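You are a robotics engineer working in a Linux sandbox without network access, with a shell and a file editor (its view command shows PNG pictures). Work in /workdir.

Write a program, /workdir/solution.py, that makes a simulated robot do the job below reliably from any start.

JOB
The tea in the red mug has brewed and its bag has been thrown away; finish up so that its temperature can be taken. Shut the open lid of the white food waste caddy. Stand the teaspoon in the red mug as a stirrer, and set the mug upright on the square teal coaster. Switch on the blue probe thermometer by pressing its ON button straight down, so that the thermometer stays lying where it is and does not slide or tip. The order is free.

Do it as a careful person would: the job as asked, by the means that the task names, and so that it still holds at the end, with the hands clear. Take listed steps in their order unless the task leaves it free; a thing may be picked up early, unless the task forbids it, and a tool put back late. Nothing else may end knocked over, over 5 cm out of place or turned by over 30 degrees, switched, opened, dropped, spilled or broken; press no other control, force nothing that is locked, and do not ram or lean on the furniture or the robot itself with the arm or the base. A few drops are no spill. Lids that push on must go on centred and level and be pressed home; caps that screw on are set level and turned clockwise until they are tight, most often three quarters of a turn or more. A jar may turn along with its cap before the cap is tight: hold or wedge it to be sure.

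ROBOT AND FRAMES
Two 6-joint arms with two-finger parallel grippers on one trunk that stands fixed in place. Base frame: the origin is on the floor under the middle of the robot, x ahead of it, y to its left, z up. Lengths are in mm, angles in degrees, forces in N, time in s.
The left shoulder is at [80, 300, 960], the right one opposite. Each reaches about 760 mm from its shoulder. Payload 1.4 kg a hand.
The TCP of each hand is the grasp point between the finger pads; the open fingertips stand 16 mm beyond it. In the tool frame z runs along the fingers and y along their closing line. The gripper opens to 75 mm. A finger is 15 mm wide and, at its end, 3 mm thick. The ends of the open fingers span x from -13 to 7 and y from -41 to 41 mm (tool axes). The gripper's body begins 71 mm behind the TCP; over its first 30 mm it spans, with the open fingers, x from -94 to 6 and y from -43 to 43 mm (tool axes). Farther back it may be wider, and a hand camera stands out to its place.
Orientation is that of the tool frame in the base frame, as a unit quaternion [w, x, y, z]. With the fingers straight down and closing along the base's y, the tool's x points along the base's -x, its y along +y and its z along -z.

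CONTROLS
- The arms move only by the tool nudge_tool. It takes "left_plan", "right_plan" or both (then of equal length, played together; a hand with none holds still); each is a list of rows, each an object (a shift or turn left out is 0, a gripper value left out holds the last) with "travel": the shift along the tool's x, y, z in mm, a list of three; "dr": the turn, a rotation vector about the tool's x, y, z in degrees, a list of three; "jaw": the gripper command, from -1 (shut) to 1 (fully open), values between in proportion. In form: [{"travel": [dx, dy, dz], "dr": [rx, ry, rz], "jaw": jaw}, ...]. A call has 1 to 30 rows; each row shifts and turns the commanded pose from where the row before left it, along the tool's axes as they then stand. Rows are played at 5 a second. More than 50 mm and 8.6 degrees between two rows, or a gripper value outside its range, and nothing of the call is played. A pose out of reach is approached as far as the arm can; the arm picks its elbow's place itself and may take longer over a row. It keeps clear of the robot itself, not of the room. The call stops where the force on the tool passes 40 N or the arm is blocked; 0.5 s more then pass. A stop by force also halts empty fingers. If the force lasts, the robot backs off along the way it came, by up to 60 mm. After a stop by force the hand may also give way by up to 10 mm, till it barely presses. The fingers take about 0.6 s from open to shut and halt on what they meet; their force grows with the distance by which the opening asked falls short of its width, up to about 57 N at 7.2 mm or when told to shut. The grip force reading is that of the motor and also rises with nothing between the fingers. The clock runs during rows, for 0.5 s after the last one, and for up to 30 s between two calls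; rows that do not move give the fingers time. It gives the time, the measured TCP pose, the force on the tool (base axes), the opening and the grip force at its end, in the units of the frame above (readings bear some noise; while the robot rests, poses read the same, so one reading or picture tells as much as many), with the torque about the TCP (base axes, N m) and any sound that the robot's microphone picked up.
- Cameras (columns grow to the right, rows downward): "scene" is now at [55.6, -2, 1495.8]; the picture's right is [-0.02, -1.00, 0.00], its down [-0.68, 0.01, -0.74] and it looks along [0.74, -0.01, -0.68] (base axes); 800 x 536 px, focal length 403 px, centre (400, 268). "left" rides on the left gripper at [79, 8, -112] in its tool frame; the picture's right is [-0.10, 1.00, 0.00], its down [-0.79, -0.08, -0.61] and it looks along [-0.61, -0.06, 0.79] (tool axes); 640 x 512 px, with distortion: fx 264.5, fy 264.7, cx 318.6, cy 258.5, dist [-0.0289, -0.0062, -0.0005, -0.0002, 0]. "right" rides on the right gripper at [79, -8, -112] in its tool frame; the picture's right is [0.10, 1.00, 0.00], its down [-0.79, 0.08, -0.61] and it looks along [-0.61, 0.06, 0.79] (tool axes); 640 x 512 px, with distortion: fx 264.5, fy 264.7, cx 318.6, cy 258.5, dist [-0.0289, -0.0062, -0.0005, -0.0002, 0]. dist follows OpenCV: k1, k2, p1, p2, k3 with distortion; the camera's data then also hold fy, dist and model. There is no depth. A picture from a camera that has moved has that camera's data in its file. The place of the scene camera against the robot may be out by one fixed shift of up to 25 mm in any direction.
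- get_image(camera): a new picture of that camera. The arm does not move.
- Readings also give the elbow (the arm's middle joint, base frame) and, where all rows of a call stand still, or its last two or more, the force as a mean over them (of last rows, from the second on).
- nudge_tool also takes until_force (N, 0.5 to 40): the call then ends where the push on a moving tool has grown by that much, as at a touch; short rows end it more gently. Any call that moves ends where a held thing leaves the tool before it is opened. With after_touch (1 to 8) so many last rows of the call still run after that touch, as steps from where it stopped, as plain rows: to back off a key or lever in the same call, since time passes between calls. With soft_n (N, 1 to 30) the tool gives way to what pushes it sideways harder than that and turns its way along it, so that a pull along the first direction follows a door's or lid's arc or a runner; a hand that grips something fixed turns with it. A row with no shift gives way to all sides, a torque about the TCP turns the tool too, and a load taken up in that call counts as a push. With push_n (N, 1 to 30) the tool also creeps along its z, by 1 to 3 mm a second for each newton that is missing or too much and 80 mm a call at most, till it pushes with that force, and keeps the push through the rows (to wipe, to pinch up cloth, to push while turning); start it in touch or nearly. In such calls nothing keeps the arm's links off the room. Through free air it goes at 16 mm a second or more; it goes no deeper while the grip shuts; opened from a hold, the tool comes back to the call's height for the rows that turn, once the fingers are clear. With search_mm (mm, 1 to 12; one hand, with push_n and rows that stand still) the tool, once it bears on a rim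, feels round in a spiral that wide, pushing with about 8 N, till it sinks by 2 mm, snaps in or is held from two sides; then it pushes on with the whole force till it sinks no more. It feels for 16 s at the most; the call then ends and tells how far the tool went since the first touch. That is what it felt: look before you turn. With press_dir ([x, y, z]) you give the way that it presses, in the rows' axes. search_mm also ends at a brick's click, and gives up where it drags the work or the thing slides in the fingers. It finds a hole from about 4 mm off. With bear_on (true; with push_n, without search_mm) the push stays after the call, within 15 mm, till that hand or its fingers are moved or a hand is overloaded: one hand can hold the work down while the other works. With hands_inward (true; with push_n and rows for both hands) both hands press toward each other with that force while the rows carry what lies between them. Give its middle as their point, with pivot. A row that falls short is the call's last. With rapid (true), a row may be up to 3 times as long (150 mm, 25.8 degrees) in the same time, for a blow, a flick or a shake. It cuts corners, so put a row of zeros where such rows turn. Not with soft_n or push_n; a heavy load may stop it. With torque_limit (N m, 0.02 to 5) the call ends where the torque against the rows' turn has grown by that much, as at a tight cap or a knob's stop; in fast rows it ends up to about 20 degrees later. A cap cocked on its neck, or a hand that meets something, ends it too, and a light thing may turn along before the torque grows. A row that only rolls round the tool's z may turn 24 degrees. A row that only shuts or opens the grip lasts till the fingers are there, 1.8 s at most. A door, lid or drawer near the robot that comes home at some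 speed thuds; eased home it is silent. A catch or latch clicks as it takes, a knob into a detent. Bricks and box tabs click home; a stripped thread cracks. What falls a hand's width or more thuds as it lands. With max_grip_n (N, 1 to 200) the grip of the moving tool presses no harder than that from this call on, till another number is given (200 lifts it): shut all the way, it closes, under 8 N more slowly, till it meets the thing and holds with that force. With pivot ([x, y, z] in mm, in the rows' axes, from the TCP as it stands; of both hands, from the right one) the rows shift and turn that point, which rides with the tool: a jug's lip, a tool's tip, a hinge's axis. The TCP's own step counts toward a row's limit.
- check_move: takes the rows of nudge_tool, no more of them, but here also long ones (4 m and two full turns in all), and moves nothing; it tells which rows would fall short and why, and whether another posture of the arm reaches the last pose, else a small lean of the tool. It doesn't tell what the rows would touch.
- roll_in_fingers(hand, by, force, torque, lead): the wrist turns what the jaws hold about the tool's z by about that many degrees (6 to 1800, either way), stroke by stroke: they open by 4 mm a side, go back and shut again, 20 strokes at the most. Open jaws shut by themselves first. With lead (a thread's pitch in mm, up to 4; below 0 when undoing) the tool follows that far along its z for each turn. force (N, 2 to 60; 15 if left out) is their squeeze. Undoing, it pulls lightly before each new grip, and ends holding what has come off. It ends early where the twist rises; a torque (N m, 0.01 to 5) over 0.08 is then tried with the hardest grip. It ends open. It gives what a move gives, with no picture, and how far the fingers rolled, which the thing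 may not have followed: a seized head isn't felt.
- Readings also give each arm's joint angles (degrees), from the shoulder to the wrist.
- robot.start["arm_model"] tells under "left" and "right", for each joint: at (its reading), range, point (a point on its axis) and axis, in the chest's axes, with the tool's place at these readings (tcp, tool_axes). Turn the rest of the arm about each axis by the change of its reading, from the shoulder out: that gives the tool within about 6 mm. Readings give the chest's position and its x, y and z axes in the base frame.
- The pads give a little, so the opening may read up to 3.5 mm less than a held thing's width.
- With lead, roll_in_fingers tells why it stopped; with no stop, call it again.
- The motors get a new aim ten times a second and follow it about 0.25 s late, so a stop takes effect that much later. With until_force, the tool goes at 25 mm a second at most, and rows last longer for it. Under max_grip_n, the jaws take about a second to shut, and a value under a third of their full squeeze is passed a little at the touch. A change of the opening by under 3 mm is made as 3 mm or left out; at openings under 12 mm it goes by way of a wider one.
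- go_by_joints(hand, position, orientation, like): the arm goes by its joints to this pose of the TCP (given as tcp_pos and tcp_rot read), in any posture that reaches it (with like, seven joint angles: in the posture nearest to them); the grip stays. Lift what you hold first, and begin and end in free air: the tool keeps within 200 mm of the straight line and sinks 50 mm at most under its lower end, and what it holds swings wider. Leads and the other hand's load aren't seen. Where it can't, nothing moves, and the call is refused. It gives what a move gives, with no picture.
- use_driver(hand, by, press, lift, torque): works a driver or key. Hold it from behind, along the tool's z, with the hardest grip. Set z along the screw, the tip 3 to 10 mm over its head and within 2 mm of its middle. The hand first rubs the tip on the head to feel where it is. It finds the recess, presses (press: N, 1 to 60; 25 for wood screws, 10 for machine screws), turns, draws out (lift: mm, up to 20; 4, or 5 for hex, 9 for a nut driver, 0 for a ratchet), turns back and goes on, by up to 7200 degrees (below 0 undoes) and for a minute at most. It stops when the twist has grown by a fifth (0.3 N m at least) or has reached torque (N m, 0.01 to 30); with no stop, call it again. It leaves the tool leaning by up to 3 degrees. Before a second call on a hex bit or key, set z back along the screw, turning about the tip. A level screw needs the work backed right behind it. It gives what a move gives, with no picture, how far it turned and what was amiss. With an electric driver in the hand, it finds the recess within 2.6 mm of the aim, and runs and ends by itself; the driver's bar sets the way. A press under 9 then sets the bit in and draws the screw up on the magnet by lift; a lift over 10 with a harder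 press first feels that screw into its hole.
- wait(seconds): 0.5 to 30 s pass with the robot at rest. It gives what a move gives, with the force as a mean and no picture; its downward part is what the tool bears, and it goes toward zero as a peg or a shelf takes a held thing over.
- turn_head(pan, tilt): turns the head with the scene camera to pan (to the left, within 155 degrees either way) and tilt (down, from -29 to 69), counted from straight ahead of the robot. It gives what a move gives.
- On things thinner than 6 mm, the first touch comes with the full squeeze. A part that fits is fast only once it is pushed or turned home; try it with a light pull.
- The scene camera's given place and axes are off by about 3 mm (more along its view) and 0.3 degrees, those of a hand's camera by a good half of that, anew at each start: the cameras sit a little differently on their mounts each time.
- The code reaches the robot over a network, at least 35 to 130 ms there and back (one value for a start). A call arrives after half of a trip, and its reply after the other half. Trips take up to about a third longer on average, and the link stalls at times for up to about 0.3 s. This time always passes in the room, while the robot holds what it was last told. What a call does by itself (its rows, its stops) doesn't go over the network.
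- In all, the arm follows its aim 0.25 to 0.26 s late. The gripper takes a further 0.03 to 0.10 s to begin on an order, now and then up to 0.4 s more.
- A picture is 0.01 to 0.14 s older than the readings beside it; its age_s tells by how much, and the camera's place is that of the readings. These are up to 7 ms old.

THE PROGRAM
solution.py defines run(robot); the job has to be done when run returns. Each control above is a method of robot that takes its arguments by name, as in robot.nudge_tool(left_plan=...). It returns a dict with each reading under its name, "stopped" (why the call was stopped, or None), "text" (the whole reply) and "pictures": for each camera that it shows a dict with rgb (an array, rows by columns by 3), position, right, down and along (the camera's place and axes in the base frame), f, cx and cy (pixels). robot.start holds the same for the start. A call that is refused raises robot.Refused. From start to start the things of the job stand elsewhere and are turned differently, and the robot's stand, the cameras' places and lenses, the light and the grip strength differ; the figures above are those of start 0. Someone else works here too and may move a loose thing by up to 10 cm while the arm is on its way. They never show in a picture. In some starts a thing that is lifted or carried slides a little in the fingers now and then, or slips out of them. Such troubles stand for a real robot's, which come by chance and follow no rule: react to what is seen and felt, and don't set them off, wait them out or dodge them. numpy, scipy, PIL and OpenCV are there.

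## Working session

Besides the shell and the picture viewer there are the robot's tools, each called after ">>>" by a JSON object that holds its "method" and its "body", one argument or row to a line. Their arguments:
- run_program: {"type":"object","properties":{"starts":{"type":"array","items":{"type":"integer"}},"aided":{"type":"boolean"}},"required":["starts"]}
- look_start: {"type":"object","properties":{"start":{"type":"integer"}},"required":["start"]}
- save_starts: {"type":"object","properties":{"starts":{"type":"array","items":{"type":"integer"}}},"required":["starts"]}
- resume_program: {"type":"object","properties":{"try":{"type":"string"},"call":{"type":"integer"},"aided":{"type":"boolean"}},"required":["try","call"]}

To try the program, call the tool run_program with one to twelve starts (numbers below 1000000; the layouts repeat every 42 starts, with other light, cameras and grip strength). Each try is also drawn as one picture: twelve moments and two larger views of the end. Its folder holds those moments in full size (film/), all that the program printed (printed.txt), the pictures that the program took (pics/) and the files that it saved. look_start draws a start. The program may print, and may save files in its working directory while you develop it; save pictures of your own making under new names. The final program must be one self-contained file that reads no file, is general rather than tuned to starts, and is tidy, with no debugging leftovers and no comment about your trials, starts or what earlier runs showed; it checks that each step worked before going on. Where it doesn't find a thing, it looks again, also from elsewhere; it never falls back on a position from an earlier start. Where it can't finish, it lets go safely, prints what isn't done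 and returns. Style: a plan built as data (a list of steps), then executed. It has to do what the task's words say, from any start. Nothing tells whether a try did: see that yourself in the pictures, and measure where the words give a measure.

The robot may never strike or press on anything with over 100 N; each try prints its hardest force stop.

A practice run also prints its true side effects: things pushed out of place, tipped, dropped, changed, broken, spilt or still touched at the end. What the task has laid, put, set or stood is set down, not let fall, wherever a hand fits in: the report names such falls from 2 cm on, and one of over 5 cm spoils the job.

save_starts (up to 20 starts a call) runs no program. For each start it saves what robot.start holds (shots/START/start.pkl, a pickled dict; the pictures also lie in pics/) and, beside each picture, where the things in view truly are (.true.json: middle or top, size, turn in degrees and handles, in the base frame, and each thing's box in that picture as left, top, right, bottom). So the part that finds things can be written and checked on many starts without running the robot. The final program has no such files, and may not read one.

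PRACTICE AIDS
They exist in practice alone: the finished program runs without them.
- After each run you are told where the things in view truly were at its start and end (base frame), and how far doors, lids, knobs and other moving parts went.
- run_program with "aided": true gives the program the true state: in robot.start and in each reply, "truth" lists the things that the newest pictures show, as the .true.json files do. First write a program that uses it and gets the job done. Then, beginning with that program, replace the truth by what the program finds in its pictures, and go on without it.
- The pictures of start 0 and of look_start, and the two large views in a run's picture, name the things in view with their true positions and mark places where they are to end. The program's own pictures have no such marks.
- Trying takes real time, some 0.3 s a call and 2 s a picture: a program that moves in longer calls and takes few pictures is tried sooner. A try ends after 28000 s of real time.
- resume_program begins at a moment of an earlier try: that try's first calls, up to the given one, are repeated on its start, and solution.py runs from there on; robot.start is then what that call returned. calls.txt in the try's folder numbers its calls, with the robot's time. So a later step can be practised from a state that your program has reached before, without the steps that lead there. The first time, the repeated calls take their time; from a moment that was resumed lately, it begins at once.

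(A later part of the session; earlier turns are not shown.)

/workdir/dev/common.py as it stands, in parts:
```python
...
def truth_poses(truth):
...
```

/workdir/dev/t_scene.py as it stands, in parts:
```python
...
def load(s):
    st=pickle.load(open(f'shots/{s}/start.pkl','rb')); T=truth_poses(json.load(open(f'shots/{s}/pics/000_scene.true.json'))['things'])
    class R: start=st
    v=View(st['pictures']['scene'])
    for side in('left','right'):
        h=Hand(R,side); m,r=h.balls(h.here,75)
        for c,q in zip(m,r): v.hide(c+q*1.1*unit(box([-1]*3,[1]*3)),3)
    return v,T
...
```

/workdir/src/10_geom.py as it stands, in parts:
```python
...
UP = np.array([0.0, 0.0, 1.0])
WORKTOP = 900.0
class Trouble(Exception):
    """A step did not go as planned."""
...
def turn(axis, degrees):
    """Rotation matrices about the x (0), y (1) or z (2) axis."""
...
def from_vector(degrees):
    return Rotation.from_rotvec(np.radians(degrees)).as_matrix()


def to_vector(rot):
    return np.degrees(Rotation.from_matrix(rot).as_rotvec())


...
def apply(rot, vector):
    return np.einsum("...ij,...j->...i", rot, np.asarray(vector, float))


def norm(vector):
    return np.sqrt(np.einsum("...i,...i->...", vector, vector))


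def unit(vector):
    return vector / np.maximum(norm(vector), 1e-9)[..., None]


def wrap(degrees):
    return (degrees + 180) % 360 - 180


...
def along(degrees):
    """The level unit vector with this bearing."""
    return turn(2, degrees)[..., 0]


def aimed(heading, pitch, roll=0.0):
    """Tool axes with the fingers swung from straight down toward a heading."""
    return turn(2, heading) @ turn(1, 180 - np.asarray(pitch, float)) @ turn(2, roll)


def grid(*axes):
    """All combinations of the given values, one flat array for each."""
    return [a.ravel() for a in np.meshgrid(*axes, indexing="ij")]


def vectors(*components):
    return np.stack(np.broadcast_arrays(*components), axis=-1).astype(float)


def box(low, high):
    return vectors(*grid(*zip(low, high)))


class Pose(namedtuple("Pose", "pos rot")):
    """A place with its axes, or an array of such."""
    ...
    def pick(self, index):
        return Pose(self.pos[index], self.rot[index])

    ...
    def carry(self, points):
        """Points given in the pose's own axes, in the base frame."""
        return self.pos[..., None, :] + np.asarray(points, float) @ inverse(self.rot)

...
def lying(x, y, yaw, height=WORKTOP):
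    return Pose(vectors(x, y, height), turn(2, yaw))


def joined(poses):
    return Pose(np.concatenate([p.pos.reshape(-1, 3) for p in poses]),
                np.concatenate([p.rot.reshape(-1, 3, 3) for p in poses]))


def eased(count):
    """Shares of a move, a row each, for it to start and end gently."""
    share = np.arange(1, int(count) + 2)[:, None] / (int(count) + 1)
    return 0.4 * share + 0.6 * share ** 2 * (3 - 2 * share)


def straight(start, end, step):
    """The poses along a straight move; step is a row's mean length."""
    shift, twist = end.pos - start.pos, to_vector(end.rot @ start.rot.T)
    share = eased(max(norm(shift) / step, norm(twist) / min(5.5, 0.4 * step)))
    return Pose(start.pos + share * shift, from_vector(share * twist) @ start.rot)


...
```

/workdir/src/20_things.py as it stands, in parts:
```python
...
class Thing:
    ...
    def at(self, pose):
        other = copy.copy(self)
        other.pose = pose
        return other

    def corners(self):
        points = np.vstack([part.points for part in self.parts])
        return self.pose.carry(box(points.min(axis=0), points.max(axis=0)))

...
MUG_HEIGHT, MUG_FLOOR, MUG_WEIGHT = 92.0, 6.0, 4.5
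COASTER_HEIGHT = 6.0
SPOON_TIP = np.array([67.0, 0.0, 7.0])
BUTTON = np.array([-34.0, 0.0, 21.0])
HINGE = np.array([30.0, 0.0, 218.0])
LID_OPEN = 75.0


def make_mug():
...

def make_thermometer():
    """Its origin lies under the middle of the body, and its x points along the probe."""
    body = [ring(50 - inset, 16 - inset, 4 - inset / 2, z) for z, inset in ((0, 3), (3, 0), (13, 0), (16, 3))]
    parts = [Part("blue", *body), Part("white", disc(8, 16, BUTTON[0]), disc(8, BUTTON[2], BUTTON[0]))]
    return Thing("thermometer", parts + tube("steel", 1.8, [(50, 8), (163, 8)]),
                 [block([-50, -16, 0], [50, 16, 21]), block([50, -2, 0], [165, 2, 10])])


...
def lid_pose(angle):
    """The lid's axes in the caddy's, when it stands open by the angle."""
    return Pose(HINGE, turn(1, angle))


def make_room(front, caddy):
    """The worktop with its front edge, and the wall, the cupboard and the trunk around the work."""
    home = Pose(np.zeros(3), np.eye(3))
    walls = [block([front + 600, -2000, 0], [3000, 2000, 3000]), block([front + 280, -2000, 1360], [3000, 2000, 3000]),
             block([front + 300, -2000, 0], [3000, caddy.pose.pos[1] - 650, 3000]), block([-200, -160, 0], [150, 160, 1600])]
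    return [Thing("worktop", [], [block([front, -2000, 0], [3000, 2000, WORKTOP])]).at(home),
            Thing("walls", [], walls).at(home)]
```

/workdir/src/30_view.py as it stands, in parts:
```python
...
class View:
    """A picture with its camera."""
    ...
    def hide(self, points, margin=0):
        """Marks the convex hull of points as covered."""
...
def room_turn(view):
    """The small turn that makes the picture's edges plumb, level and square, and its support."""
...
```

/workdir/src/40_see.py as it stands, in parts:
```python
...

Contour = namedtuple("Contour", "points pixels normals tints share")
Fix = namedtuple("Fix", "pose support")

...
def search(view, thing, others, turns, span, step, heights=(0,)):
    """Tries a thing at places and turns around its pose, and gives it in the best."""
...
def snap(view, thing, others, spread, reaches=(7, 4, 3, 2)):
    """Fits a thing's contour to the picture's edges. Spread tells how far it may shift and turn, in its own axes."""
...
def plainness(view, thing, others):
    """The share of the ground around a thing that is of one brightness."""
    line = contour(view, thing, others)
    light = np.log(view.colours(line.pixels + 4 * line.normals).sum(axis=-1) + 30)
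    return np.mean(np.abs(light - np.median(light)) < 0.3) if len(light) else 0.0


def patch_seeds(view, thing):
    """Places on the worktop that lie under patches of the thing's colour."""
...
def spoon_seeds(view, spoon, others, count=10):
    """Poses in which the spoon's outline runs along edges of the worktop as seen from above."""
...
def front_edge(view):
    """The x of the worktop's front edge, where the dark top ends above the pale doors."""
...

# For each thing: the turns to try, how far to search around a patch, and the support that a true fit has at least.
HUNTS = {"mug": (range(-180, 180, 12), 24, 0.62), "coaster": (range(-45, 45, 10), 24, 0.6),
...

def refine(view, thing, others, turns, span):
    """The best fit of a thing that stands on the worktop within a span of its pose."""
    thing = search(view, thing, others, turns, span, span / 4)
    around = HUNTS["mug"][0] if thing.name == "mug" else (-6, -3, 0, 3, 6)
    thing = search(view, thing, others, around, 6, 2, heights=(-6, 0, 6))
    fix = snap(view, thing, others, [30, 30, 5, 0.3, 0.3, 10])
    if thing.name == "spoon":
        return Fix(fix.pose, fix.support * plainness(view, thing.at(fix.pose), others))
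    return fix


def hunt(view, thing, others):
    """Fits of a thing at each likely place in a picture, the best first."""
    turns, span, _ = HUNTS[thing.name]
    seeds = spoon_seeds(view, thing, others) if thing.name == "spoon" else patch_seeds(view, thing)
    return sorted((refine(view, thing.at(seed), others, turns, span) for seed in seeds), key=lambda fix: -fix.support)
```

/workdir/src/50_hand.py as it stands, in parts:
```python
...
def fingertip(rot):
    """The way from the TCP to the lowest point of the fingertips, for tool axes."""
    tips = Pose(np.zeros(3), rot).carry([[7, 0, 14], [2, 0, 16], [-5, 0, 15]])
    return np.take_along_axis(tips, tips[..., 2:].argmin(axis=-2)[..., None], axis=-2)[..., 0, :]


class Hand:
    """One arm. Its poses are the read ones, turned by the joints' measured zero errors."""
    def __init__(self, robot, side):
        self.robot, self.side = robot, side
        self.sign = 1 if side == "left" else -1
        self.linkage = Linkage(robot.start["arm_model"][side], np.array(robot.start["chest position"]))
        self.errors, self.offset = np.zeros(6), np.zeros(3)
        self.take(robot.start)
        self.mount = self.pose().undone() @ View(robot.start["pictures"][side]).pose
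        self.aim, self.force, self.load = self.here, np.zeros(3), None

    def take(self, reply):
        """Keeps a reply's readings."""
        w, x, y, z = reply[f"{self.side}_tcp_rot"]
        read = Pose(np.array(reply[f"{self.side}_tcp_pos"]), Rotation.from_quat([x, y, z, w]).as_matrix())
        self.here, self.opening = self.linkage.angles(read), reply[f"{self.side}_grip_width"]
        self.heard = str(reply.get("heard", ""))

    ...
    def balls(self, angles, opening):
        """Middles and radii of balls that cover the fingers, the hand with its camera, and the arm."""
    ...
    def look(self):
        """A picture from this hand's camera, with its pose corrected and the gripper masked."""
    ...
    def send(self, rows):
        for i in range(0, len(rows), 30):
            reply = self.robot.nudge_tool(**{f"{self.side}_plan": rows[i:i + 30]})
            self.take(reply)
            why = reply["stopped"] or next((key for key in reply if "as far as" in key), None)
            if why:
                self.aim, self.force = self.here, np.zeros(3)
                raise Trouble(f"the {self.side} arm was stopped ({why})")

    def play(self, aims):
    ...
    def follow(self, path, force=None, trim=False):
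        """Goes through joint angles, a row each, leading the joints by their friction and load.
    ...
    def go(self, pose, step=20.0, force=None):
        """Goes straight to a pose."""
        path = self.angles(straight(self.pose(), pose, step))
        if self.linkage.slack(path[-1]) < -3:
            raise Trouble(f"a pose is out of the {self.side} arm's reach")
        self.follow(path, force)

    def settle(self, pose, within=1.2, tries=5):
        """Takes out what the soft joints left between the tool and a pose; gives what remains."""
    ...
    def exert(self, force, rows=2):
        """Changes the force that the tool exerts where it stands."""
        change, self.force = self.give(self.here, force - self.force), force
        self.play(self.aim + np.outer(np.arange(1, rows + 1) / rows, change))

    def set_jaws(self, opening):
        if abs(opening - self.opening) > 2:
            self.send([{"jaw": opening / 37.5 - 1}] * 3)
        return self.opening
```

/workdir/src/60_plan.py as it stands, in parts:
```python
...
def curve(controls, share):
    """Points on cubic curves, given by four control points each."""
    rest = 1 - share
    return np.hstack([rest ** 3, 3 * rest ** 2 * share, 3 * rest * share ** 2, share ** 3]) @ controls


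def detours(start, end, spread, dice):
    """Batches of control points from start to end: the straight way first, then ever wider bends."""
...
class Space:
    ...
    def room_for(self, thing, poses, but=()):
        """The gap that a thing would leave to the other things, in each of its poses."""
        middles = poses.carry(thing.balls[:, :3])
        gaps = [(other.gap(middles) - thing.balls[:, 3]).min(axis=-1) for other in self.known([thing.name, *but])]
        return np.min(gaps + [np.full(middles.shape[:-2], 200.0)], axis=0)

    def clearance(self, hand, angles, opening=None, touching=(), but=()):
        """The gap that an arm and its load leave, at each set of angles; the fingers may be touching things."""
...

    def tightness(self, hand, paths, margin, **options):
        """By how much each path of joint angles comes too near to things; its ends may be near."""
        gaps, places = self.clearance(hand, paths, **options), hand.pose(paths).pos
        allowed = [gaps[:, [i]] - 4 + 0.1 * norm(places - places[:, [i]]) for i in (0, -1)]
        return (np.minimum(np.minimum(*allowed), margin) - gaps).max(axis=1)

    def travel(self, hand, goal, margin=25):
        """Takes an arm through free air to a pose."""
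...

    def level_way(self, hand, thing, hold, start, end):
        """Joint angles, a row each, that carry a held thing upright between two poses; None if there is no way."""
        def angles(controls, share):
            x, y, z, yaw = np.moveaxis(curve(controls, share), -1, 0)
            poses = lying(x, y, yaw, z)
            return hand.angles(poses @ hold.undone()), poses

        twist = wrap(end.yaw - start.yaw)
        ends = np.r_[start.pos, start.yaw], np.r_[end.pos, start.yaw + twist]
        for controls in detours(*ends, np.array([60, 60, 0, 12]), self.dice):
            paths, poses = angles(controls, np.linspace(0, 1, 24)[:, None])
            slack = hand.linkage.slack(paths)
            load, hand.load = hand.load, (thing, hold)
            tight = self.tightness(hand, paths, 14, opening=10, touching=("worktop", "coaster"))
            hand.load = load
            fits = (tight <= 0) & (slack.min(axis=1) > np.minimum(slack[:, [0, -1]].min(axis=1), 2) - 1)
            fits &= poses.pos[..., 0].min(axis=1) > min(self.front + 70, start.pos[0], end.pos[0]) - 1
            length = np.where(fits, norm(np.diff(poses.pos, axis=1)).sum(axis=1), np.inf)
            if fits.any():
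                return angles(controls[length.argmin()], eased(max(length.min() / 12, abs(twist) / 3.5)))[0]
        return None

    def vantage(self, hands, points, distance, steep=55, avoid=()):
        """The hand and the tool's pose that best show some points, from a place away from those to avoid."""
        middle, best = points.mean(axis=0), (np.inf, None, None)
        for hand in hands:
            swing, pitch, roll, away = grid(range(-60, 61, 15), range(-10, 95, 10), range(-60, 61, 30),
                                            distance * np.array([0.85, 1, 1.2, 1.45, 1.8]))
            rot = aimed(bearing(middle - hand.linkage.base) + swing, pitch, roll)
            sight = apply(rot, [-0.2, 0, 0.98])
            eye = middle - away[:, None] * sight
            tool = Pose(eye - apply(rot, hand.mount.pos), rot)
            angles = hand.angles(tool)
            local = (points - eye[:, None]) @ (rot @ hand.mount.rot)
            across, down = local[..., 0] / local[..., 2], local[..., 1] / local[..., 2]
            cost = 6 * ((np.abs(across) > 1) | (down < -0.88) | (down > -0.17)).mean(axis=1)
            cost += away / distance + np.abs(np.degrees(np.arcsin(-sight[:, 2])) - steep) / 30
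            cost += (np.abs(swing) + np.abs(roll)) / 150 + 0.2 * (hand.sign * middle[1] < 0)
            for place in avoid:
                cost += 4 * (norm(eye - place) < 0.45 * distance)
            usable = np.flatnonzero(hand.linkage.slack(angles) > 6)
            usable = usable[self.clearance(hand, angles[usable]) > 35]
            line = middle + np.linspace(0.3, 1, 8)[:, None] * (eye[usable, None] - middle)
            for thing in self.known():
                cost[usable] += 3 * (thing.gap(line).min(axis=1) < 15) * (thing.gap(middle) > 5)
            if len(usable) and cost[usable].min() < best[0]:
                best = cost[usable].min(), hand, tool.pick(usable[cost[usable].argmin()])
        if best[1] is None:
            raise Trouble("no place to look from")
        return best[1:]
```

```bash
cd /workdir && python3 - <<'EOF'
p='src/40_see.py'; s=open(p).read()
a=s.index('# For each thing: the turns to try')
s=s[:a]+'''def refine(view, thing, others, turns, span):
    """The best fit of a thing that stands on the worktop within a span of its pose."""
    thing = search(view, thing, others, turns, span, span / 4)
    again = turns if thing.name == "mug" else (-6, -3, 0, 3, 6)
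    thing = search(view, thing, others, again, 6, 2, heights=(-6, 0, 6))
    fix = snap(view, thing, others, [30, 30, 5, 0.3, 0.3, 10])
    if thing.name == "spoon":
        return Fix(fix.pose, fix.support * plainness(view, thing.at(fix.pose), others))
    return fix


def hunt(view, thing, others):
    """Fits of a thing at each likely place in a picture."""
    seeds = spoon_seeds(view, thing, others) if thing.name == "spoon" else patch_seeds(view, thing)
    return [refine(view, thing.at(seed), others, *HUNTS[thing.name]) for seed in seeds]


def best_fit(fits):
    return max(fits, key=lambda fix: fix.support, default=Fix(None, 0.0))


def lid_opening(view, lid, caddy):
    """The angle at which a caddy's lid stands."""
    trials = [lid.at(caddy.pose @ lid_pose(angle)) for angle in range(0, 81, 4)]
    fix = best_fit(snap(view, trial, [caddy], [0.7, 0.7, 0.7, 0.1, 10, 0.1], (5, 3, 2)) for trial in trials)
    return to_vector(caddy.pose.rot.T @ fix.pose.rot)[1], fix.support
'''
s=s.replace('''
Contour = namedtuple(''','''# The turns to try at a likely place, and how far to search around it.
HUNTS = {"mug": (range(-180, 180, 12), 24), "coaster": (range(-45, 45, 10), 24), "spoon": ((-6, 0, 6), 4),
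         "thermometer": (range(-180, 180, 10), 24), "caddy": (range(-20, 21, 10), 48)}
# The share of its outline that a picture has to bear out for a thing to count as seen.
LEAST_SUPPORT = 0.58

Contour = namedtuple(''',1)
s=s.replace('''    return np.mean(np.abs(light - np.median(light)) < 0.3)''','''    return np.mean(np.abs(light - np.median(light)) < 0.36)''')
open(p,'w').write(s)

p='src/50_hand.py'; s=open(p).read()
s=s.replace('''        self.errors, self.offset = np.zeros(6), np.zeros(3)
''','''        self.errors, self.offset, self.heard = np.zeros(6), np.zeros(3), ""
''')
s=s.replace('''        self.aim, self.force, self.load = self.here, np.zeros(3), None
''','''        self.aim, self.force = self.here, np.zeros(3)
        self.load = self.way_out = None
''')
s=s.replace('''        self.heard = str(reply.get("heard", ""))''','''        self.heard += str(reply.get("heard", ""))''')
s=s.replace('''            reply = self.robot.nudge_tool(**{f"{self.side}_plan": rows[i:i + 30]})
            self.take(reply)
            why = reply["stopped"] or next((key for key in reply if "as far as" in key), None)
''','''            try:
                reply = self.robot.nudge_tool(**{f"{self.side}_plan": rows[i:i + 30]})
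                why = reply["stopped"] or next((key for key in reply if "as far as" in key), None)
            except self.robot.Refused as refusal:
                reply, why = self.robot.wait(seconds=0.5), refusal
            self.take(reply)
''')
s+='''
    def leave(self):
        """Stops pressing and backs out of the thing that it works at."""
        way, self.way_out = self.way_out, None
        if way is not None:
            if self.force.any():
                self.exert(np.zeros(3), rows=3)
            self.follow(self.angles(straight(self.pose(), self.pose() + way, 8)))
'''
open(p,'w').write(s)

p='src/60_plan.py'; s=open(p).read()
s=s.replace('''    def tightness(self''','''    def strain(self, hand, tools, **options):
        """How awkward each pose of the tool is; infinite where the arm cannot take it."""
        angles = hand.angles(tools)
        slack = hand.linkage.slack(angles)
        gap = np.zeros(slack.shape)
        gap[slack > 2] = self.clearance(hand, angles[slack > 2], **options)
        return np.where(gap > 5, 3 / np.maximum(slack, 2) + 8 / np.maximum(gap, 5), np.inf)

    def tightness(self''')
a=s.index('    def level_way'); b=s.index('    def vantage')
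s=s[:a]+'''    def carry_level(self, hand, end, over):
        """Takes a held thing to a pose, upright and low, around all things but those it may pass over."""
        def arm_at(controls, share):
            x, y, z, yaw = np.moveaxis(curve(controls, share), -1, 0)
            return hand.angles(lying(x, y, yaw, z) @ hand.load[1].undone())

        start = hand.pose() @ hand.load[1]
        turned = wrap(end.yaw - start.yaw)
        ways = [detours(np.r_[start.pos, start.yaw], np.r_[end.pos, start.yaw + twist], [60, 60, 0, 12], self.dice)
                for twist in (turned, turned - 360 * np.sign(turned))]
        for batches in zip(*ways):
            controls, share = np.concatenate(batches), np.linspace(0, 1, 24)[:, None]
            paths, places = arm_at(controls, share), curve(controls, share)
            slack = hand.linkage.slack(paths)
            fits = slack.min(axis=1) > min(slack[0, 0], slack[0, -1], 2) - 1.5
            fits &= places[..., 0].min(axis=1) > min(self.front + 60, start.pos[0], end.pos[0]) - 1
            fits &= self.tightness(hand, paths, 14, touching=("worktop", *over)) <= 0
            if fits.any():
                rows = norm(np.diff(places * [1, 1, 1, 3], axis=1)).sum(axis=1) / 12
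                best = np.where(fits, rows, np.inf).argmin()
                return hand.follow(arm_at(controls[best], eased(rows[best] + 1)))
        raise Trouble(f"no free way to carry the {hand.load[0].name}")

'''+s[b:]
open(p,'w').write(s)
EOF
cat > src/70_kitchen.py <<'EOF'


# ---------------------------------------------------------------- keeping track of the things

# From how far, and how steeply from above, a hand's camera sees each thing best.
VANTAGES = {"mug": (260, 58), "caddy": (360, 25), "coaster": (230, 55), "thermometer": (220, 65), "spoon": (210, 70)}
# Poses of the left tool (x, y, z, heading, pitch, roll) that overlook the worktop from its front edge.
LOOKOUTS = [(400, 270, 1080, -15, 45, 0), (400, 270, 1080, -25, 55, 45), (400, 270, 1080, -5, 35, -45),
            (380, 160, 1100, -30, 30, 0), (380, 160, 1100, -20, 50, -40), (380, 160, 1100, -35, 40, 40)]
PARKED = (260, 440, 1060, 35, 20, 0)
RAISED = (300, 300, 1030, 0, 15, 0)


def posture(hand, x, y, z, heading, pitch, roll):
    """A pose given for the left tool, mirrored for the right."""
    return Pose(vectors(x, y * hand.sign, z), aimed(heading * hand.sign, pitch, roll * hand.sign))


def apart(one, other):
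    return norm((one.pos - other.pos)[..., :2])


class Kitchen(Space):
    """The robot with what it knows of the work, which it keeps up by looking."""

    def __init__(self, robot):
        super().__init__()
        self.robot, self.hands = robot, [Hand(robot, "left"), Hand(robot, "right")]
        self.scene_shift, self.lookouts = np.zeros(3), {}
        self.lid_angle, self.switched_on = LID_OPEN, False

    def park(self, but=None):
        for hand in self.hands:
            if hand is not but and norm(hand.pose().pos - posture(hand, *PARKED).pos) > 50:
                self.travel(hand, posture(hand, *PARKED))

    def reach(self, hand, pose):
        self.park(but=hand)
        self.travel(hand, pose)

    def scene(self):
        """A picture from the head, with its place corrected and the arms masked."""
        view = View(self.robot.get_image(camera="scene")["pictures"]["scene"])
        view.pose += self.scene_shift
        for hand in self.hands:
            for middle, radius in zip(*hand.balls(hand.here, hand.opening)):
                view.hide(middle + 1.1 * radius * unit(box([-1] * 3, [1] * 3)), margin=3)
        return view

    def others(self, name):
        return self.known(but=[name, "lid"] if name == "caddy" else [name])

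    def spot(self, view, name, turns=None):
        """A thing's pose in a picture, or None. The place where it was is given the benefit of the doubt."""
        thing, others = self.things[name], self.others(name)
        fits = [fix for fix in hunt(view, thing, others) if fix.pose.pos[0] > self.front - 10]
        if thing.pose is not None:
            near = refine(view, thing, others, turns or HUNTS[name][0], 16)
            fits.append(Fix(near.pose, near.support + 0.08))
        fix = best_fit(fits)
        return fix.pose if fix.support > LEAST_SUPPORT else None

    def note(self, name, pose, view, hand=None):
        """Keeps a thing's pose. What it floats or sinks by is an error of the hand's height or of the depth."""
        coaster = self.things["coaster"].pose
        raised = name == "mug" and coaster is not None and apart(pose, coaster) < 45
        error = pose.pos[2] - WORKTOP - COASTER_HEIGHT * raised
        way = UP if hand else pose.pos - view.pose.pos
        if hand:
            hand.offset = hand.offset + error * UP
        x, y, z = pose.pos - way * error / way[2]
        self.things[name].pose = lying(x, y, pose.yaw, z)
        if name == "caddy":
            self.things["lid"].pose = self.things[name].pose @ lid_pose(self.lid_angle)

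    def glance(self, view, names):
        """Notes those things that a picture shows at a new place; gives the names of those it doesn't show."""
        missing = []
        for name in names:
            known, pose = self.things[name].pose, self.spot(view, name)
            if pose is None:
                missing.append(name)
            elif known is None or apart(pose, known) > 14:
                self.note(name, pose, view)
        return missing

    def views(self):
        """Pictures of the worktop from one place after another."""
        self.park()
        yield self.scene()
        for hand, lookout in ((hand, lookout) for lookout in LOOKOUTS[3:] for hand in self.hands):
            self.reach(hand, posture(hand, *lookout))
            yield hand.look()

    def overview(self, *needed):
        """Looks where the things stand, from elsewhere too until the needed ones are found."""
        names = [name for name in VANTAGES if name in needed or self.things[name].pose is not None]
        for view in self.views():
            names = [name for name in self.glance(view, names) if name in needed]
            if not names:
                return
        raise Trouble(f"cannot find the {' and the '.join(names)}")

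    def inspect(self, name):
        """Measures a thing from near by; gives the picture."""
        tried = []
        for _ in range(3):
            before = self.things[name].pose
            points = np.vstack([self.things[part].corners() for part in {name, "lid" if name == "caddy" else name}])
            hand, tool = self.vantage(self.hands, points, *VANTAGES[name], avoid=tried)
            self.reach(hand, tool)
            view = hand.look()
            pose = self.spot(view, name)
            if pose is None:
                tried.append(view.pose.pos)
                self.overview(name)
                continue
            self.note(name, pose, view, hand)
            view.pose = hand.pose() @ hand.mount
            if apart(pose, before) < 30:
                return view
        raise Trouble(f"cannot get a close view of the {name}")

    def track(self, hand, name):
        """Corrects a thing's pose from where the hand stands, and makes sure that it has stayed."""
        view, before = hand.look(), self.things[name].pose
        pose = self.spot(view, name, turns=(-6, 0, 6))
        if pose is None or apart(pose, before) > 16 or abs(wrap(pose.yaw - before.yaw)) > 20:
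            raise Trouble(f"the {name} is not where it was")
        self.note(name, pose, view, hand)

    def calibrate(self, hand):
        """Measures an arm's zero errors by the room's plumb and level edges."""
        hand.go(posture(hand, *RAISED), step=30)
        sightings, views = [], []
        for lookout in LOOKOUTS:
            hand.go(posture(hand, *lookout), step=30)
            view = hand.look()
            views.append((hand.here, view))
            twist, support = room_turn(view)
            if support > 8:
                sightings.append((hand.here, from_vector(twist) @ hand.pose().rot))
            if len(sightings) >= 3 and hand.calibrate(sightings)[2] < 0.7:
                self.lookouts[hand] = views
                break
        hand.go(posture(hand, *PARKED), step=30)

    def align(self, scene):
        """Fits a shift for each camera so that all agree on where the things stand."""
        views = [(2, scene)]
        for camera, hand in enumerate(self.hands):
            for angles, view in self.lookouts[hand]:
                view.pose = hand.pose(angles) @ hand.mount
                views.append((camera, view))
        things, sightings = self.known(but=["lid", "spoon"]), []
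        for camera, view in views:
            for index, thing in enumerate(things):
                fix = refine(view, thing, self.others(thing.name), HUNTS[thing.name][0], 36)
                sight = fix.pose.pos - view.pose.pos
                if fix.support > LEAST_SUPPORT + 0.1:
                    weight = (np.eye(3) - 0.8 * np.outer(unit(sight), unit(sight))) / (0.004 * norm(sight))
                    sightings.append((camera, index, fix.pose.pos, weight))
        camera, index, seen, weight = (np.array(part) for part in zip(*sightings))

        def misses(x):
            shifts, places = x[:9].reshape(3, 3), vectors(*x[9:].reshape(2, -1), WORKTOP)
            return np.r_[apply(weight, seen + shifts[camera] - places[index]).ravel(), (shifts.T / [6, 6, 15]).ravel()]

        first = np.r_[np.zeros(9), np.array([thing.pose.pos[:2] for thing in things]).T.ravel()]
        shifts = least_squares(misses, first, loss="soft_l1").x[:9].reshape(3, 3)
        for hand, shift in zip(self.hands, shifts):
            hand.offset = hand.offset - shift
        self.scene_shift = self.scene_shift + shifts[2]
EOF
cat > src/80_handling.py <<'EOF'


# ---------------------------------------------------------------- picking and placing

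# The tool's pose and its way out are in the thing's axes. A grasp that doesn't lift only slides the thing along.
Grasp = namedtuple("Grasp", "tool way_out opening cost lifts")
# How a thing is handled: the force that bears it, the press on the worktop while the fingers shut, its height in carrying.
Handling = namedtuple("Handling", "grasps weight press height")


def mug_handling():
    """The mug is pinched by its wall, from over the rim, or by the sides of its handle."""
    grasps = []
    for heading, side, pitch in zip(*grid(range(0, 360, 15), (-90, 90), (30, 40, 50, 58, 66, 73))):
        rot, slope = aimed(heading, pitch), np.tan(np.radians(pitch))
        depth = min(35 / slope, 28)
        tip = 34.5 * along(heading + side) + depth * slope / 2 * along(heading) + (MUG_HEIGHT - depth) * UP
        if abs(wrap(heading + side)) > 45:
            grasps.append(Grasp(Pose(tip - fingertip(rot), rot), (depth + 24) * UP - 20 * along(heading), 32,
                                ((pitch - 45) / 20) ** 2, pitch < 60))
    for pitch in (50, 58):
        rot = aimed(180, pitch)
        grasps.append(Grasp(Pose(vectors(65, 0, 66), rot), -55 * rot[:, 2], 40, 1.0, True))
    return Handling(grasps, MUG_WEIGHT, 0.0, 18)


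def spoon_handling():
    """The spoon is pinched by the edges of its handle; only its raised neck allows the fingers a cant."""
    grasps = []
    for spot, cant in ((-46, 0), (-28, 0), (-8, 0), (-8, -12), (-8, 12)):
        for heading, pitch in zip(*grid((0, 180), (-35, -28, -20, -10, 0, 10, 20, 30, 40))):
            rot = turn(0, cant) @ aimed(heading, pitch)
            grasps.append(Grasp(Pose(vectors(spot, 0, 0) - fingertip(rot), rot), -32 * rot[:, 2], 30,
                                (pitch / 35) ** 2 + abs(cant) / 10, True))
    return Handling(grasps, 0.0, 2.5, 28)


def resting_places(kitchen, thing):
    """Poses on the free middle of the worktop, where a thing can be put down for a new grip."""
    x, y, yaw = grid(kitchen.front + np.array([45, 85, 130, 180, 240]), range(-210, 211, 60), range(0, 360, 20))
    places = lying(x, y, yaw)
    inside = (places.carry(thing.balls[:, :3])[..., 0] - thing.balls[:, 3]).min(axis=1) > kitchen.front + 22
    inside &= y < kitchen.things["caddy"].pose.pos[1] + 90
    return places.pick(inside & (kitchen.room_for(thing, places) > 28))


def grasp_costs(kitchen, thing, grasps, places, entries):
    """The cost of each hand's grasps (columns) at each place (rows); an entry is where the thing comes in from."""
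    places = Pose(places.pos[:, None], places.rot[:, None])
    tools = places @ joined([grasp.tool for grasp in grasps])
    ways_out = apply(places.rot, [grasp.way_out for grasp in grasps])
    options = dict(opening=grasps[0].opening, touching=["worktop"], but=[thing.name])
    return np.hstack([sum(kitchen.strain(hand, tools + shift, **options) for shift in (0, ways_out, entries[:, None]))
                      + [grasp.cost for grasp in grasps] for hand in kitchen.hands])


def first_move(kitchen, thing, handling, goals, entries):
    """Plans up to three moves that get a thing to one of the goals.

    Gives the hand, grasp, place and entry of the first move, and whether it is the last."""
    grasps, lift = handling.grasps, handling.height * UP
    rests = resting_places(kitchen, thing)
    lifts = np.tile([grasp.lifts for grasp in grasps], 2)
    here = grasp_costs(kitchen, thing, grasps, joined([thing.pose]), lift[None])[0]
    there = np.where(lifts, grasp_costs(kitchen, thing, grasps, goals, entries), np.inf)
    final = np.isfinite(here + there).any()
    if final:
        places, totals = goals, here + there
    else:
        places, entries = rests, np.tile(lift, (len(rests.pos), 1))
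        between = grasp_costs(kitchen, thing, grasps, rests, entries)
        onward, left = np.where(lifts, between, np.inf), np.full(len(rests.pos), np.inf)
        for _ in range(2):
            by_grasp = np.vstack([there, onward + left[:, None]]).min(axis=0)
            left = (onward + by_grasp).min(axis=1) + 8
        totals = here + between + left[:, None] + apart(rests, thing.pose)[:, None] / np.where(lifts, 200, 30)
    if not np.isfinite(totals).any():
        raise Trouble(f"no grasp takes the {thing.name} where it has to go")
    row, column = np.unravel_index(totals.argmin(), totals.shape)
    return kitchen.hands[column // len(grasps)], grasps[column % len(grasps)], places.pick(row), entries[row], final


def check_hold(kitchen, hand):
    """Makes sure that the thing is still in the fingers, and measures how it sits there."""
    thing, hold = hand.load
    thing.pose = hand.pose() @ hold
    if hand.opening < 2.5:
        hand.load, hand.way_out = None, 60 * UP
        raise Trouble(f"the {thing.name} slipped out of the fingers")
    view = hand.look()
    fix = snap(view, thing, [], [5, 5, 4, 4, 4, 4], reaches=(24, 16, 10, 6, 3, 2))
    if fix.support > 0.5:
        thing.pose = fix.pose
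        hand.load = thing, hand.pose().undone() @ fix.pose


def pick_up(kitchen, hand, thing, handling, grasp):
    hand.set_jaws(grasp.opening)
    hover = thing.pose @ (grasp.tool + grasp.way_out)
    kitchen.reach(hand, hover)
    hand.settle(hover, within=3)
    kitchen.track(hand, thing.name)
    tool, hand.way_out = thing.pose @ grasp.tool, apply(thing.pose.rot, grasp.way_out)
    near = tool + (0.2 if handling.press else 0.75) * hand.way_out
    hand.go(near, step=6)
    hand.settle(near)
    hand.go(tool, step=5)
    if handling.press:
        hand.exert(-handling.press * UP)
    elif hand.settle(tool, within=2, tries=3) > 7:
        raise Trouble(f"the fingers do not get around the {thing.name}")
    if not 3 < hand.set_jaws(0) < 17:
        hand.set_jaws(grasp.opening)
        raise Trouble(f"the fingers did not get hold of the {thing.name}")
    hand.load = thing, grasp.tool.undone()
    hand.exert(handling.weight * UP * (1 if grasp.lifts else 0.45), rows=4)
    if grasp.lifts:
        hand.go(tool + handling.height * UP, step=5)
        hand.settle(tool + handling.height * UP, within=3, tries=3)
    check_hold(kitchen, hand)


def bring(kitchen, hand, pose, lifted):
    """Takes the held thing to a pose."""
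    if max(pose.tilt, (hand.pose() @ hand.load[1]).tilt) > 40:
        kitchen.travel(hand, pose @ hand.load[1].undone())
    else:
        kitchen.carry_level(hand, pose, over=["coaster"] if lifted else [])
    check_hold(kitchen, hand)


def set_down(hand, place, entry, grasp):
    """Lowers the held thing until it is borne, opens and backs out."""
    thing, hold = hand.load
    tool = place @ hold.undone()
    hand.go(tool + entry, step=6)
    hand.settle(tool + entry, within=2, tries=3)
    hand.go(tool + -2 * UP, step=5)
    hand.exert(np.zeros(3), rows=4)
    let_go(hand, grasp.opening, apply(place.rot, grasp.way_out) + 0.4 * entry)


def let_go(hand, opening, way_out):
    thing, hold = hand.load
    thing.pose, hand.load, hand.way_out = hand.pose() @ hold, None, way_out
    hand.set_jaws(opening)
    hand.leave()
    if thing.pose.tilt < 40:
        thing.pose = lying(*thing.pose.pos[:2], thing.pose.yaw)


def move(kitchen, thing, handling, goals, entries, target):
    """Moves a thing to one of the goals on a target, or else to where it can be gripped anew; tells which."""
    hand, grasp, place, entry, final = first_move(kitchen, thing, handling, goals, entries)
    origin, aimed_at, lift = thing.pose, target.pose, handling.height * UP * grasp.lifts
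    entry = entry * grasp.lifts
    try:
        pick_up(kitchen, hand, thing, handling, grasp)
        bring(kitchen, hand, place + entry, grasp.lifts)
        kitchen.glance(kitchen.scene(), [target.name])
        if final and target.pose is not aimed_at:
            raise Trouble(f"the {target.name} is not where it was")
    except Trouble:
        if hand.load:
            bring(kitchen, hand, origin + lift, grasp.lifts)
            set_down(hand, origin, lift, grasp)
        raise
    set_down(hand, place, entry, grasp)
    return final
EOF
cat > src/90_job.py <<'EOF'


# ---------------------------------------------------------------- the steps

def arms_are_calibrated(kitchen):
    return len(kitchen.lookouts) == len(kitchen.hands)


def calibrate_arms(kitchen):
    for hand in kitchen.hands:
        if hand not in kitchen.lookouts:
            kitchen.calibrate(hand)


def worktop_is_surveyed(kitchen):
    return bool(kitchen.room)


def survey_worktop(kitchen):
    """Finds the larger things and the worktop's edge, and makes the cameras agree on them."""
    kitchen.robot.turn_head(pan=0, tilt=45)
    kitchen.front = front_edge(kitchen.scene())
    kitchen.glance(kitchen.scene(), ["mug", "caddy", "coaster", "thermometer"])
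    kitchen.overview("mug", "caddy")
    kitchen.align(kitchen.scene())
    for thing in kitchen.things.values():
        thing.pose = None
    view = kitchen.scene()
    kitchen.front = front_edge(view) + 7
    kitchen.glance(view, VANTAGES)
    kitchen.overview("mug", "caddy")
    kitchen.room = make_room(kitchen.front, kitchen.things["caddy"])


def easiest(kitchen, tools, costs, touching):
    """The hand and the index of the cheapest among rows of tool poses, all of which it has to take."""
    totals = np.array([kitchen.strain(hand, tools, opening=0, touching=touching).max(axis=1) + costs
                       for hand in kitchen.hands])
    if not np.isfinite(totals).any():
        raise Trouble(f"cannot reach the {touching[0]}")
    side, index = np.unravel_index(totals.argmin(), totals.shape)
    return kitchen.hands[side], index


def hover_over(kitchen, spot, touching):
    """Brings shut fingertips, as upright as they can be, over a spot; gives the hand and its axes."""
    heading, pitch, roll = grid(range(-90, 91, 6), range(8, 100, 3), (-60, -30, 0, 30, 60))
    rot = aimed(heading, pitch, roll)[:, None]
    tools = Pose(spot - fingertip(rot) + np.outer([0, 26], UP), np.repeat(rot, 2, axis=1))
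    hand, index = easiest(kitchen, tools, pitch / 8 + np.abs(roll) / 60, touching)
    hand.set_jaws(0)
    kitchen.reach(hand, tools.pick((index, 1)))
    hand.way_out = 30 * UP
    return hand, rot[index, 0]


def press_down(hand, rot, spot, forces):
    """Sets the fingertips on a spot and presses straight down, harder and harder until it clicks."""
    tool = Pose(spot - fingertip(rot), rot)
    hand.heard = ""
    for height in (10, 3):
        hand.go(tool + height * UP, step=4)
        hand.settle(tool + height * UP)
    hand.go(tool + -1 * UP, step=2)
    for force in forces:
        if "click" in hand.heard:
            break
        hand.exert(-force * UP)
    hand.leave()


def lid_is_shut(kitchen):
    kitchen.overview("caddy")
    view, caddy, lid = kitchen.inspect("caddy"), kitchen.things["caddy"], kitchen.things["lid"]
    angle, support = lid_opening(view, lid, caddy)
    if support < 0.4:
        raise Trouble("cannot make out the lid")
    kitchen.lid_angle, lid.pose = angle, caddy.pose @ lid_pose(angle)
    return angle < 2


def pull_lid(kitchen):
    """Lays the shut fingers over the lid's tab and draws it down along its arc."""
    caddy, angles = kitchen.things["caddy"], np.linspace(kitchen.lid_angle, 0, int(kitchen.lid_angle / 8) + 2)
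    heading, pitch = grid(range(-40, 41, 4), range(70, 120, 2))
    rot = aimed(heading[:, None], pitch[:, None] - 0.3 * (LID_OPEN - angles))

    def arcs():
        return Pose((caddy.pose @ lid_pose(angles)).carry([LID_TAB])[:, 0] - apply(rot, [9, 0, 4]), rot)

    above = np.outer(angles == angles[0], 14 * UP)
    hand, index = easiest(kitchen, arcs() + above, pitch / 5 + np.abs(heading) / 40, ["lid", "caddy"])
    back = -along(heading[index])
    hand.set_jaws(0)
    kitchen.reach(hand, arcs().pick((index, 0)) + (150 * back + 14 * UP))
    kitchen.track(hand, "caddy")
    arc, hand.way_out = arcs().pick(index), 45 * back + 20 * UP
    for shift in (45 * back + 14 * UP, 14 * UP):
        hand.go(arc.pick(0) + shift, step=12)
        hand.settle(arc.pick(0) + shift, within=2.5, tries=3)
    hand.go(arc.pick(0), step=4)
    hand.exert(-3 * UP)
    hand.follow(np.vstack([hand.angles(straight(arc.pick(i - 1), arc.pick(i), 6)) for i in range(1, len(angles))]))
    hand.leave()


def shut_lid(kitchen):
    if kitchen.lid_angle > 20:
        pull_lid(kitchen)
        if lid_is_shut(kitchen) and kitchen.lid_angle < 0.7 or kitchen.lid_angle > 20:
            return
    top = kitchen.things["lid"].pose.carry([LID_TOP])[0]
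    press_down(*hover_over(kitchen, top, ["lid"]), top, [2, 4])


def mug_is_on_coaster(kitchen):
    kitchen.overview("mug", "coaster")
    mug, coaster = kitchen.things["mug"], kitchen.things["coaster"]
    if apart(mug.pose, coaster.pose) > 60:
        kitchen.inspect("coaster")
    view = kitchen.inspect("mug")
    if apart(mug.pose, coaster.pose) < 60:
        pose = kitchen.spot(view, "coaster")
        if pose is not None:
            kitchen.note("coaster", pose, view)
    return apart(mug.pose, coaster.pose) < 10


def move_mug(kitchen):
    x, y, _ = kitchen.things["coaster"].pose.pos
    goals = lying(x, y, np.arange(0, 360, 7.5), WORKTOP + COASTER_HEIGHT)
    goals = Pose(np.broadcast_to(goals.pos, (len(goals.rot), 3)), goals.rot)
    mug = kitchen.things["mug"]
    goals = goals.pick(kitchen.room_for(mug, goals, but=["coaster"]) > 8)
    move(kitchen, mug, mug_handling(), goals, np.tile(14 * UP, (len(goals.pos), 1)), kitchen.things["coaster"])


def spoon_is_in_mug(kitchen):
    spoon = kitchen.things["spoon"]
    if spoon.pose is not None and spoon.pose.tilt > 40:
        kitchen.inspect("mug")
        return True
    kitchen.overview("spoon")
    kitchen.inspect("spoon")
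    return False


def move_spoon(kitchen):
    """Stands the spoon on the mug's floor, bowl down."""
    spoon, mug, handling = kitchen.things["spoon"], kitchen.things["mug"], spoon_handling()
    heading, lean = grid(range(-90, 91, 10), (-24, -16, -8, 0, 8, 16, 24))
    rot = aimed(heading, 90 - lean) @ aimed(180, 0).T
    aside = 43 * np.tan(np.radians(lean))[:, None] * along(heading)
    goals = Pose(mug.pose.pos + MUG_FLOOR * UP - aside - apply(rot, SPOON_TIP), rot)
    move(kitchen, spoon, handling, goals, aside + 104 * UP, mug)


def thermometer_is_on(kitchen):
    return kitchen.switched_on


def press_button(kitchen):
    kitchen.overview("thermometer")
    kitchen.inspect("thermometer")
    thermometer = kitchen.things["thermometer"]
    hand, rot = hover_over(kitchen, thermometer.pose.carry([BUTTON])[0], ["thermometer", "worktop"])
    kitchen.track(hand, "thermometer")
    try:
        press_down(hand, rot, thermometer.pose.carry([BUTTON])[0], [2, 3.5, 5, 7, 9, 12, 15, 19, 24])
    finally:
        kitchen.switched_on = "click" in hand.heard


# ---------------------------------------------------------------- the plan

# A step's check looks whether its goal holds; until it does, the action is taken, so many times at the most.
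Step = namedtuple("Step", "goal check action tries")

PREPARATION = [
    Step("calibrate the arms", arms_are_calibrated, calibrate_arms, 3),
    Step("survey the worktop", worktop_is_surveyed, survey_worktop, 3),
]
JOB = [
    Step("shut the caddy's lid", lid_is_shut, shut_lid, 5),
    Step("set the mug on the coaster", mug_is_on_coaster, move_mug, 7),
    Step("stand the teaspoon in the mug", spoon_is_in_mug, move_spoon, 8),
    Step("switch on the thermometer", thermometer_is_on, press_button, 4),
]


def withdraw(kitchen):
    """Sets down whatever is still held, and takes both arms out of the way."""
    for _ in range(3):
        try:
            for hand in kitchen.hands:
                if hand.load:
                    lowest = (hand.pose() @ hand.load[1]).carry(hand.load[0].parts[0].points)[:, 2].min()
                    hand.go(hand.pose() + (WORKTOP - lowest) * UP, step=5, force=np.zeros(3))
                    let_go(hand, 32, 55 * UP)
                hand.leave()
            return kitchen.park()
        except Trouble as trouble:
            print(f"While withdrawing: {trouble}")


def carry_out(kitchen, step):
    for remaining in range(step.tries, -1, -1):
        try:
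            if step.check(kitchen):
                return True
            if remaining:
                step.action(kitchen)
        except Trouble as trouble:
            print(f"While trying to {step.goal}: {trouble}")
            withdraw(kitchen)
    return False


def run(robot):
    kitchen, undone = Kitchen(robot), JOB
    if all(carry_out(kitchen, step) for step in PREPARATION):
        undone = [step for step in JOB if not carry_out(kitchen, step)]
    withdraw(kitchen)
    print("Not done: " + "; ".join(step.goal for step in undone) if undone else "The job is done.")
EOF
python3 - <<'EOF'
p='/workdir/src/20_things.py'; s=open(p).read()
s=s.replace("LID_OPEN = 75.0\n","LID_OPEN = 75.0\nLID_TAB, LID_TOP = np.array([-118.0, 0.0, 11.0]), np.array([-62.0, 0.0, 57.0])\n")
open(p,'w').write(s)
EOF
cat > dev/t_plan.py <<'EOF'
exec(open('/workdir/dev/lib.py').read())
def world(s):
    st=pickle.load(open(f'shots/{s}/start.pkl','rb')); T=truth_poses(json.load(open(f'shots/{s}/pics/000_scene.true.json'))['things'])
    class R: start=st
    K=Kitchen(R)
    for n,t in K.things.items():
        if n!='lid': t.pose=lying(*T[n][:4])
    K.things['lid'].pose=K.things['caddy'].pose@lid_pose(0)
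    K.front=T['caddy'][0]-285; K.room=make_room(K.front,K.things['caddy']); return K
def fake_move(K,thing,handling,goals,entries,target):
    hand,grasp,place,entry,final=first_move(K,thing,handling,goals,entries)
    a=thing.pose@grasp.tool; b=place@grasp.tool
    K.log+=f" {hand.side[0].upper()}({grasp.tool.pos[0]:.0f},p{180-a.tilt:.0f}{'' if grasp.lifts else ' drag'}{' handle' if grasp.opening==40 else ''})"+(f">p{180-b.tilt:.0f}" if final else f">{place.pos[0]:.0f},{place.pos[1]:.0f},{place.yaw:.0f}")
    hand.load=thing,grasp.tool.undone(); hand.opening=10; hand.follow=lambda *a,**k:None; entry=entry*grasp.lifts
    hand.here=hand.angles(a+handling.height*UP*grasp.lifts)
    try:
        if place.tilt>40: K.travel(hand,b+entry)
        else: K.carry_level(hand,place+entry,['coaster'] if grasp.lifts else [])
    except Trouble as e: K.log+=' NOWAY'
    hand.load=None; thing.pose=place; K.final=final
move=fake_move
if len(sys.argv)>1:
  for s in eval(sys.argv[1]):
    K=world(s); K.log=f'{s:2d}'; t=time.time()
    for act in (move_mug,move_spoon):
        K.final=False; K.log+=' |'
        try:
            for i in range(4):
                act(K)
                if K.final: break
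        except Trouble as e: K.log+=' FAIL'
    print(K.log,'%.0fs'%(time.time()-t),flush=True)
EOF
(python3 dev/t_plan.py 'range(16)' > /tmp/o1 2>&1 & python3 dev/t_plan.py 'range(16,32)' > /tmp/o2 2>&1; wait); cat /tmp/o1 /tmp/o2
```

```text
 0 | R(65,p50 handle)>p50 | R(-46,p20)>p62 1s
 1 | R(-17,p50)>p50 | L(-4,p20)>460,90,100 R(-46,p20)>p70 1s
 2 | R(0,p58)>p58 | L(-7,p30)>510,30,100 R(-51,p35)>p71 1s
 3 | R(-25,p58)>p58 | L(-47,p10)>420,210,80 L(-4,p20)>460,90,100 R(-46,p20)>p70 2s
 4 | L(65,p58 handle)>615,-90,120 R(-36,p50)>p50 | R(-42,p20)>p86 2s
 5 | R(-9,p58)>p58 | L(-47,p10)>420,210,-80 L(-46,p20)>p86 1s
 6 | R(24,p66 drag)>615,-30,0 R(19,p50)>p50 | L(-45,p10)>p92 1s
 7 | L(65,p58 handle)>605,30,140 R(-36,p58)>p58 | R(-6,p16)>470,-210,80 R(-48,p0)>p82 1s
 8 | R(-18,p58)>p58 | R(-46,p20)>p70 0s
 9 | R(-32,p50)>p50 | R(-4,p20)>460,-150,-140 R(-45,p10)>p84 1s
10 | R(26,p50)>p50 | R(-12,p41)>505,-210,-60 R(-48,p0)>p82 1s
11 | R(-9,p58)>p58 | R(-48,p0)>p82 0s
12 | R(-18,p58)>p58 | R(-50,p20)>460,-90,100 R(-48,p0)>p82 1s
13 | R(-25,p50)>p50 | L(-46,p20)>460,-90,-100 R(-42,p20)>p86 1s
14 | R(-36,p58)>p58 | R(-49,p28)>p70 0s
15 | L(-0,p58)>555,-30,120 R(-31,p50)>p50 | R(-46,p20)>p70 1s
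16 | L(-36,p58)>615,-30,-140 R(8,p50)>p50 | R(-47,p30)>460,30,100 R(-46,p20)>p70 2s
17 | R(-25,p58)>p58 | L(-47,p10)>420,210,80 L(-4,p20)>460,90,100 R(-46,p20)>p78 1s
18 | R(-25,p58)>p58 | L(-47,p10)>420,210,80 L(-4,p20)>460,90,100 R(-46,p20)>p70 2s
19 | FAIL | L(-4,p40)>470,210,80 L(-48,p0)>p90 1s
20 | R(-36,p58)>p58 | R(-44,p10)>p80 0s
21 | R(10,p50)>p50 | L(-47,p10)>420,210,80 L(-4,p20)>460,90,100 R(-46,p20)>p70 2s
22 | L(-34,p66 drag)>555,210,160 L(-31,p58)>665,30,-140 NOWAY R(65,p58 handle)>p58 | L(-4,p40)>470,90,80 R(-47,p30)>470,-210,80 NOWAY R(-48,p0)>p90 4s
23 | R(26,p50)>p50 | R(-10,p12)>460,-30,100 R(-44,p10)>p80 1s
24 | R(-19,p50)>p50 | R(-51,p35)>p63 0s
25 | R(-34,p58)>p58 | R(-7,p32)>460,-90,140 R(-42,p20)>p86 1s
26 | R(-9,p58)>p58 | R(-49,p28)>p70 0s
27 | R(-31,p58)>p58 | L(-47,p10)>420,210,-80 L(-48,p0)>p90 1s
28 | R(65,p58 handle)>p58 | L(-4,p20)>460,90,100 R(-46,p20)>p70 1s
29 | R(-31,p66 drag)>665,-90,-20 R(25,p58)>p58 | L(-9,p16)>510,30,60 R(-47,p30)>555,-150,80 R(-46,p20)>p70 2s
30 | R(-9,p58)>p58 | R(-9,p16)>460,-90,-40 R(-45,p10)>p84 1s
31 | L(0,p58)>615,-30,-40 R(-36,p58)>p58 | L(-50,p40)>460,-90,-100 R(-42,p20)>p86 1s
```

```bash
cd /workdir && cat > /tmp/a.py <<'EOF'
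import sys; sys.argv=sys.argv[:1]
exec(open('/workdir/dev/t_plan.py').read())
K=world(19); h=K.hands[0]; m=K.things['mug']; print(m.pose.pos,h.linkage.limits.T)
for g in mug_handling().grasps:
    t=m.pose@g.tool; a=h.angles(t); a2=h.angles(t+apply(m.pose.rot,g.way_out)); a3=h.angles(t+18*UP)
    if a[2]>-3:
        print(t.pos.round(),'p%.0f'%(180-t.tilt),a.round(),[round(float(h.linkage.slack(x))) for x in(a,a2,a3)],[round(float(K.clearance(h,x,32,['worktop'],['mug']))) for x in(a,a2,a3)])
EOF
python3 /tmp/a.py
```

```text
[747.7  60.5 900. ] [[-173.   -88.    10.   -74.2  -88.  -118. ]
 [ 148.   118.   161.2  101.8   88.   118. ]]
[729.  31. 992.] p73 [-17.  74.  -1.  35.  25.   8.] [-11, 5, -13] [-3, -1, 1]
[737.  27. 992.] p73 [-20.  69.   9.  29.   7.   2.] [-1, 12, -12] [21, 35, 34]
[761.  93. 992.] p73 [-17.  71.   6.  30.  -4.  -1.] [-4, 11, -12] [-3, -8, -5]
[753.  95. 992.] p73 [-21.  74.  -0.  35. -22.  -7.] [-10, 8, -12] [11, 12, 9]
```

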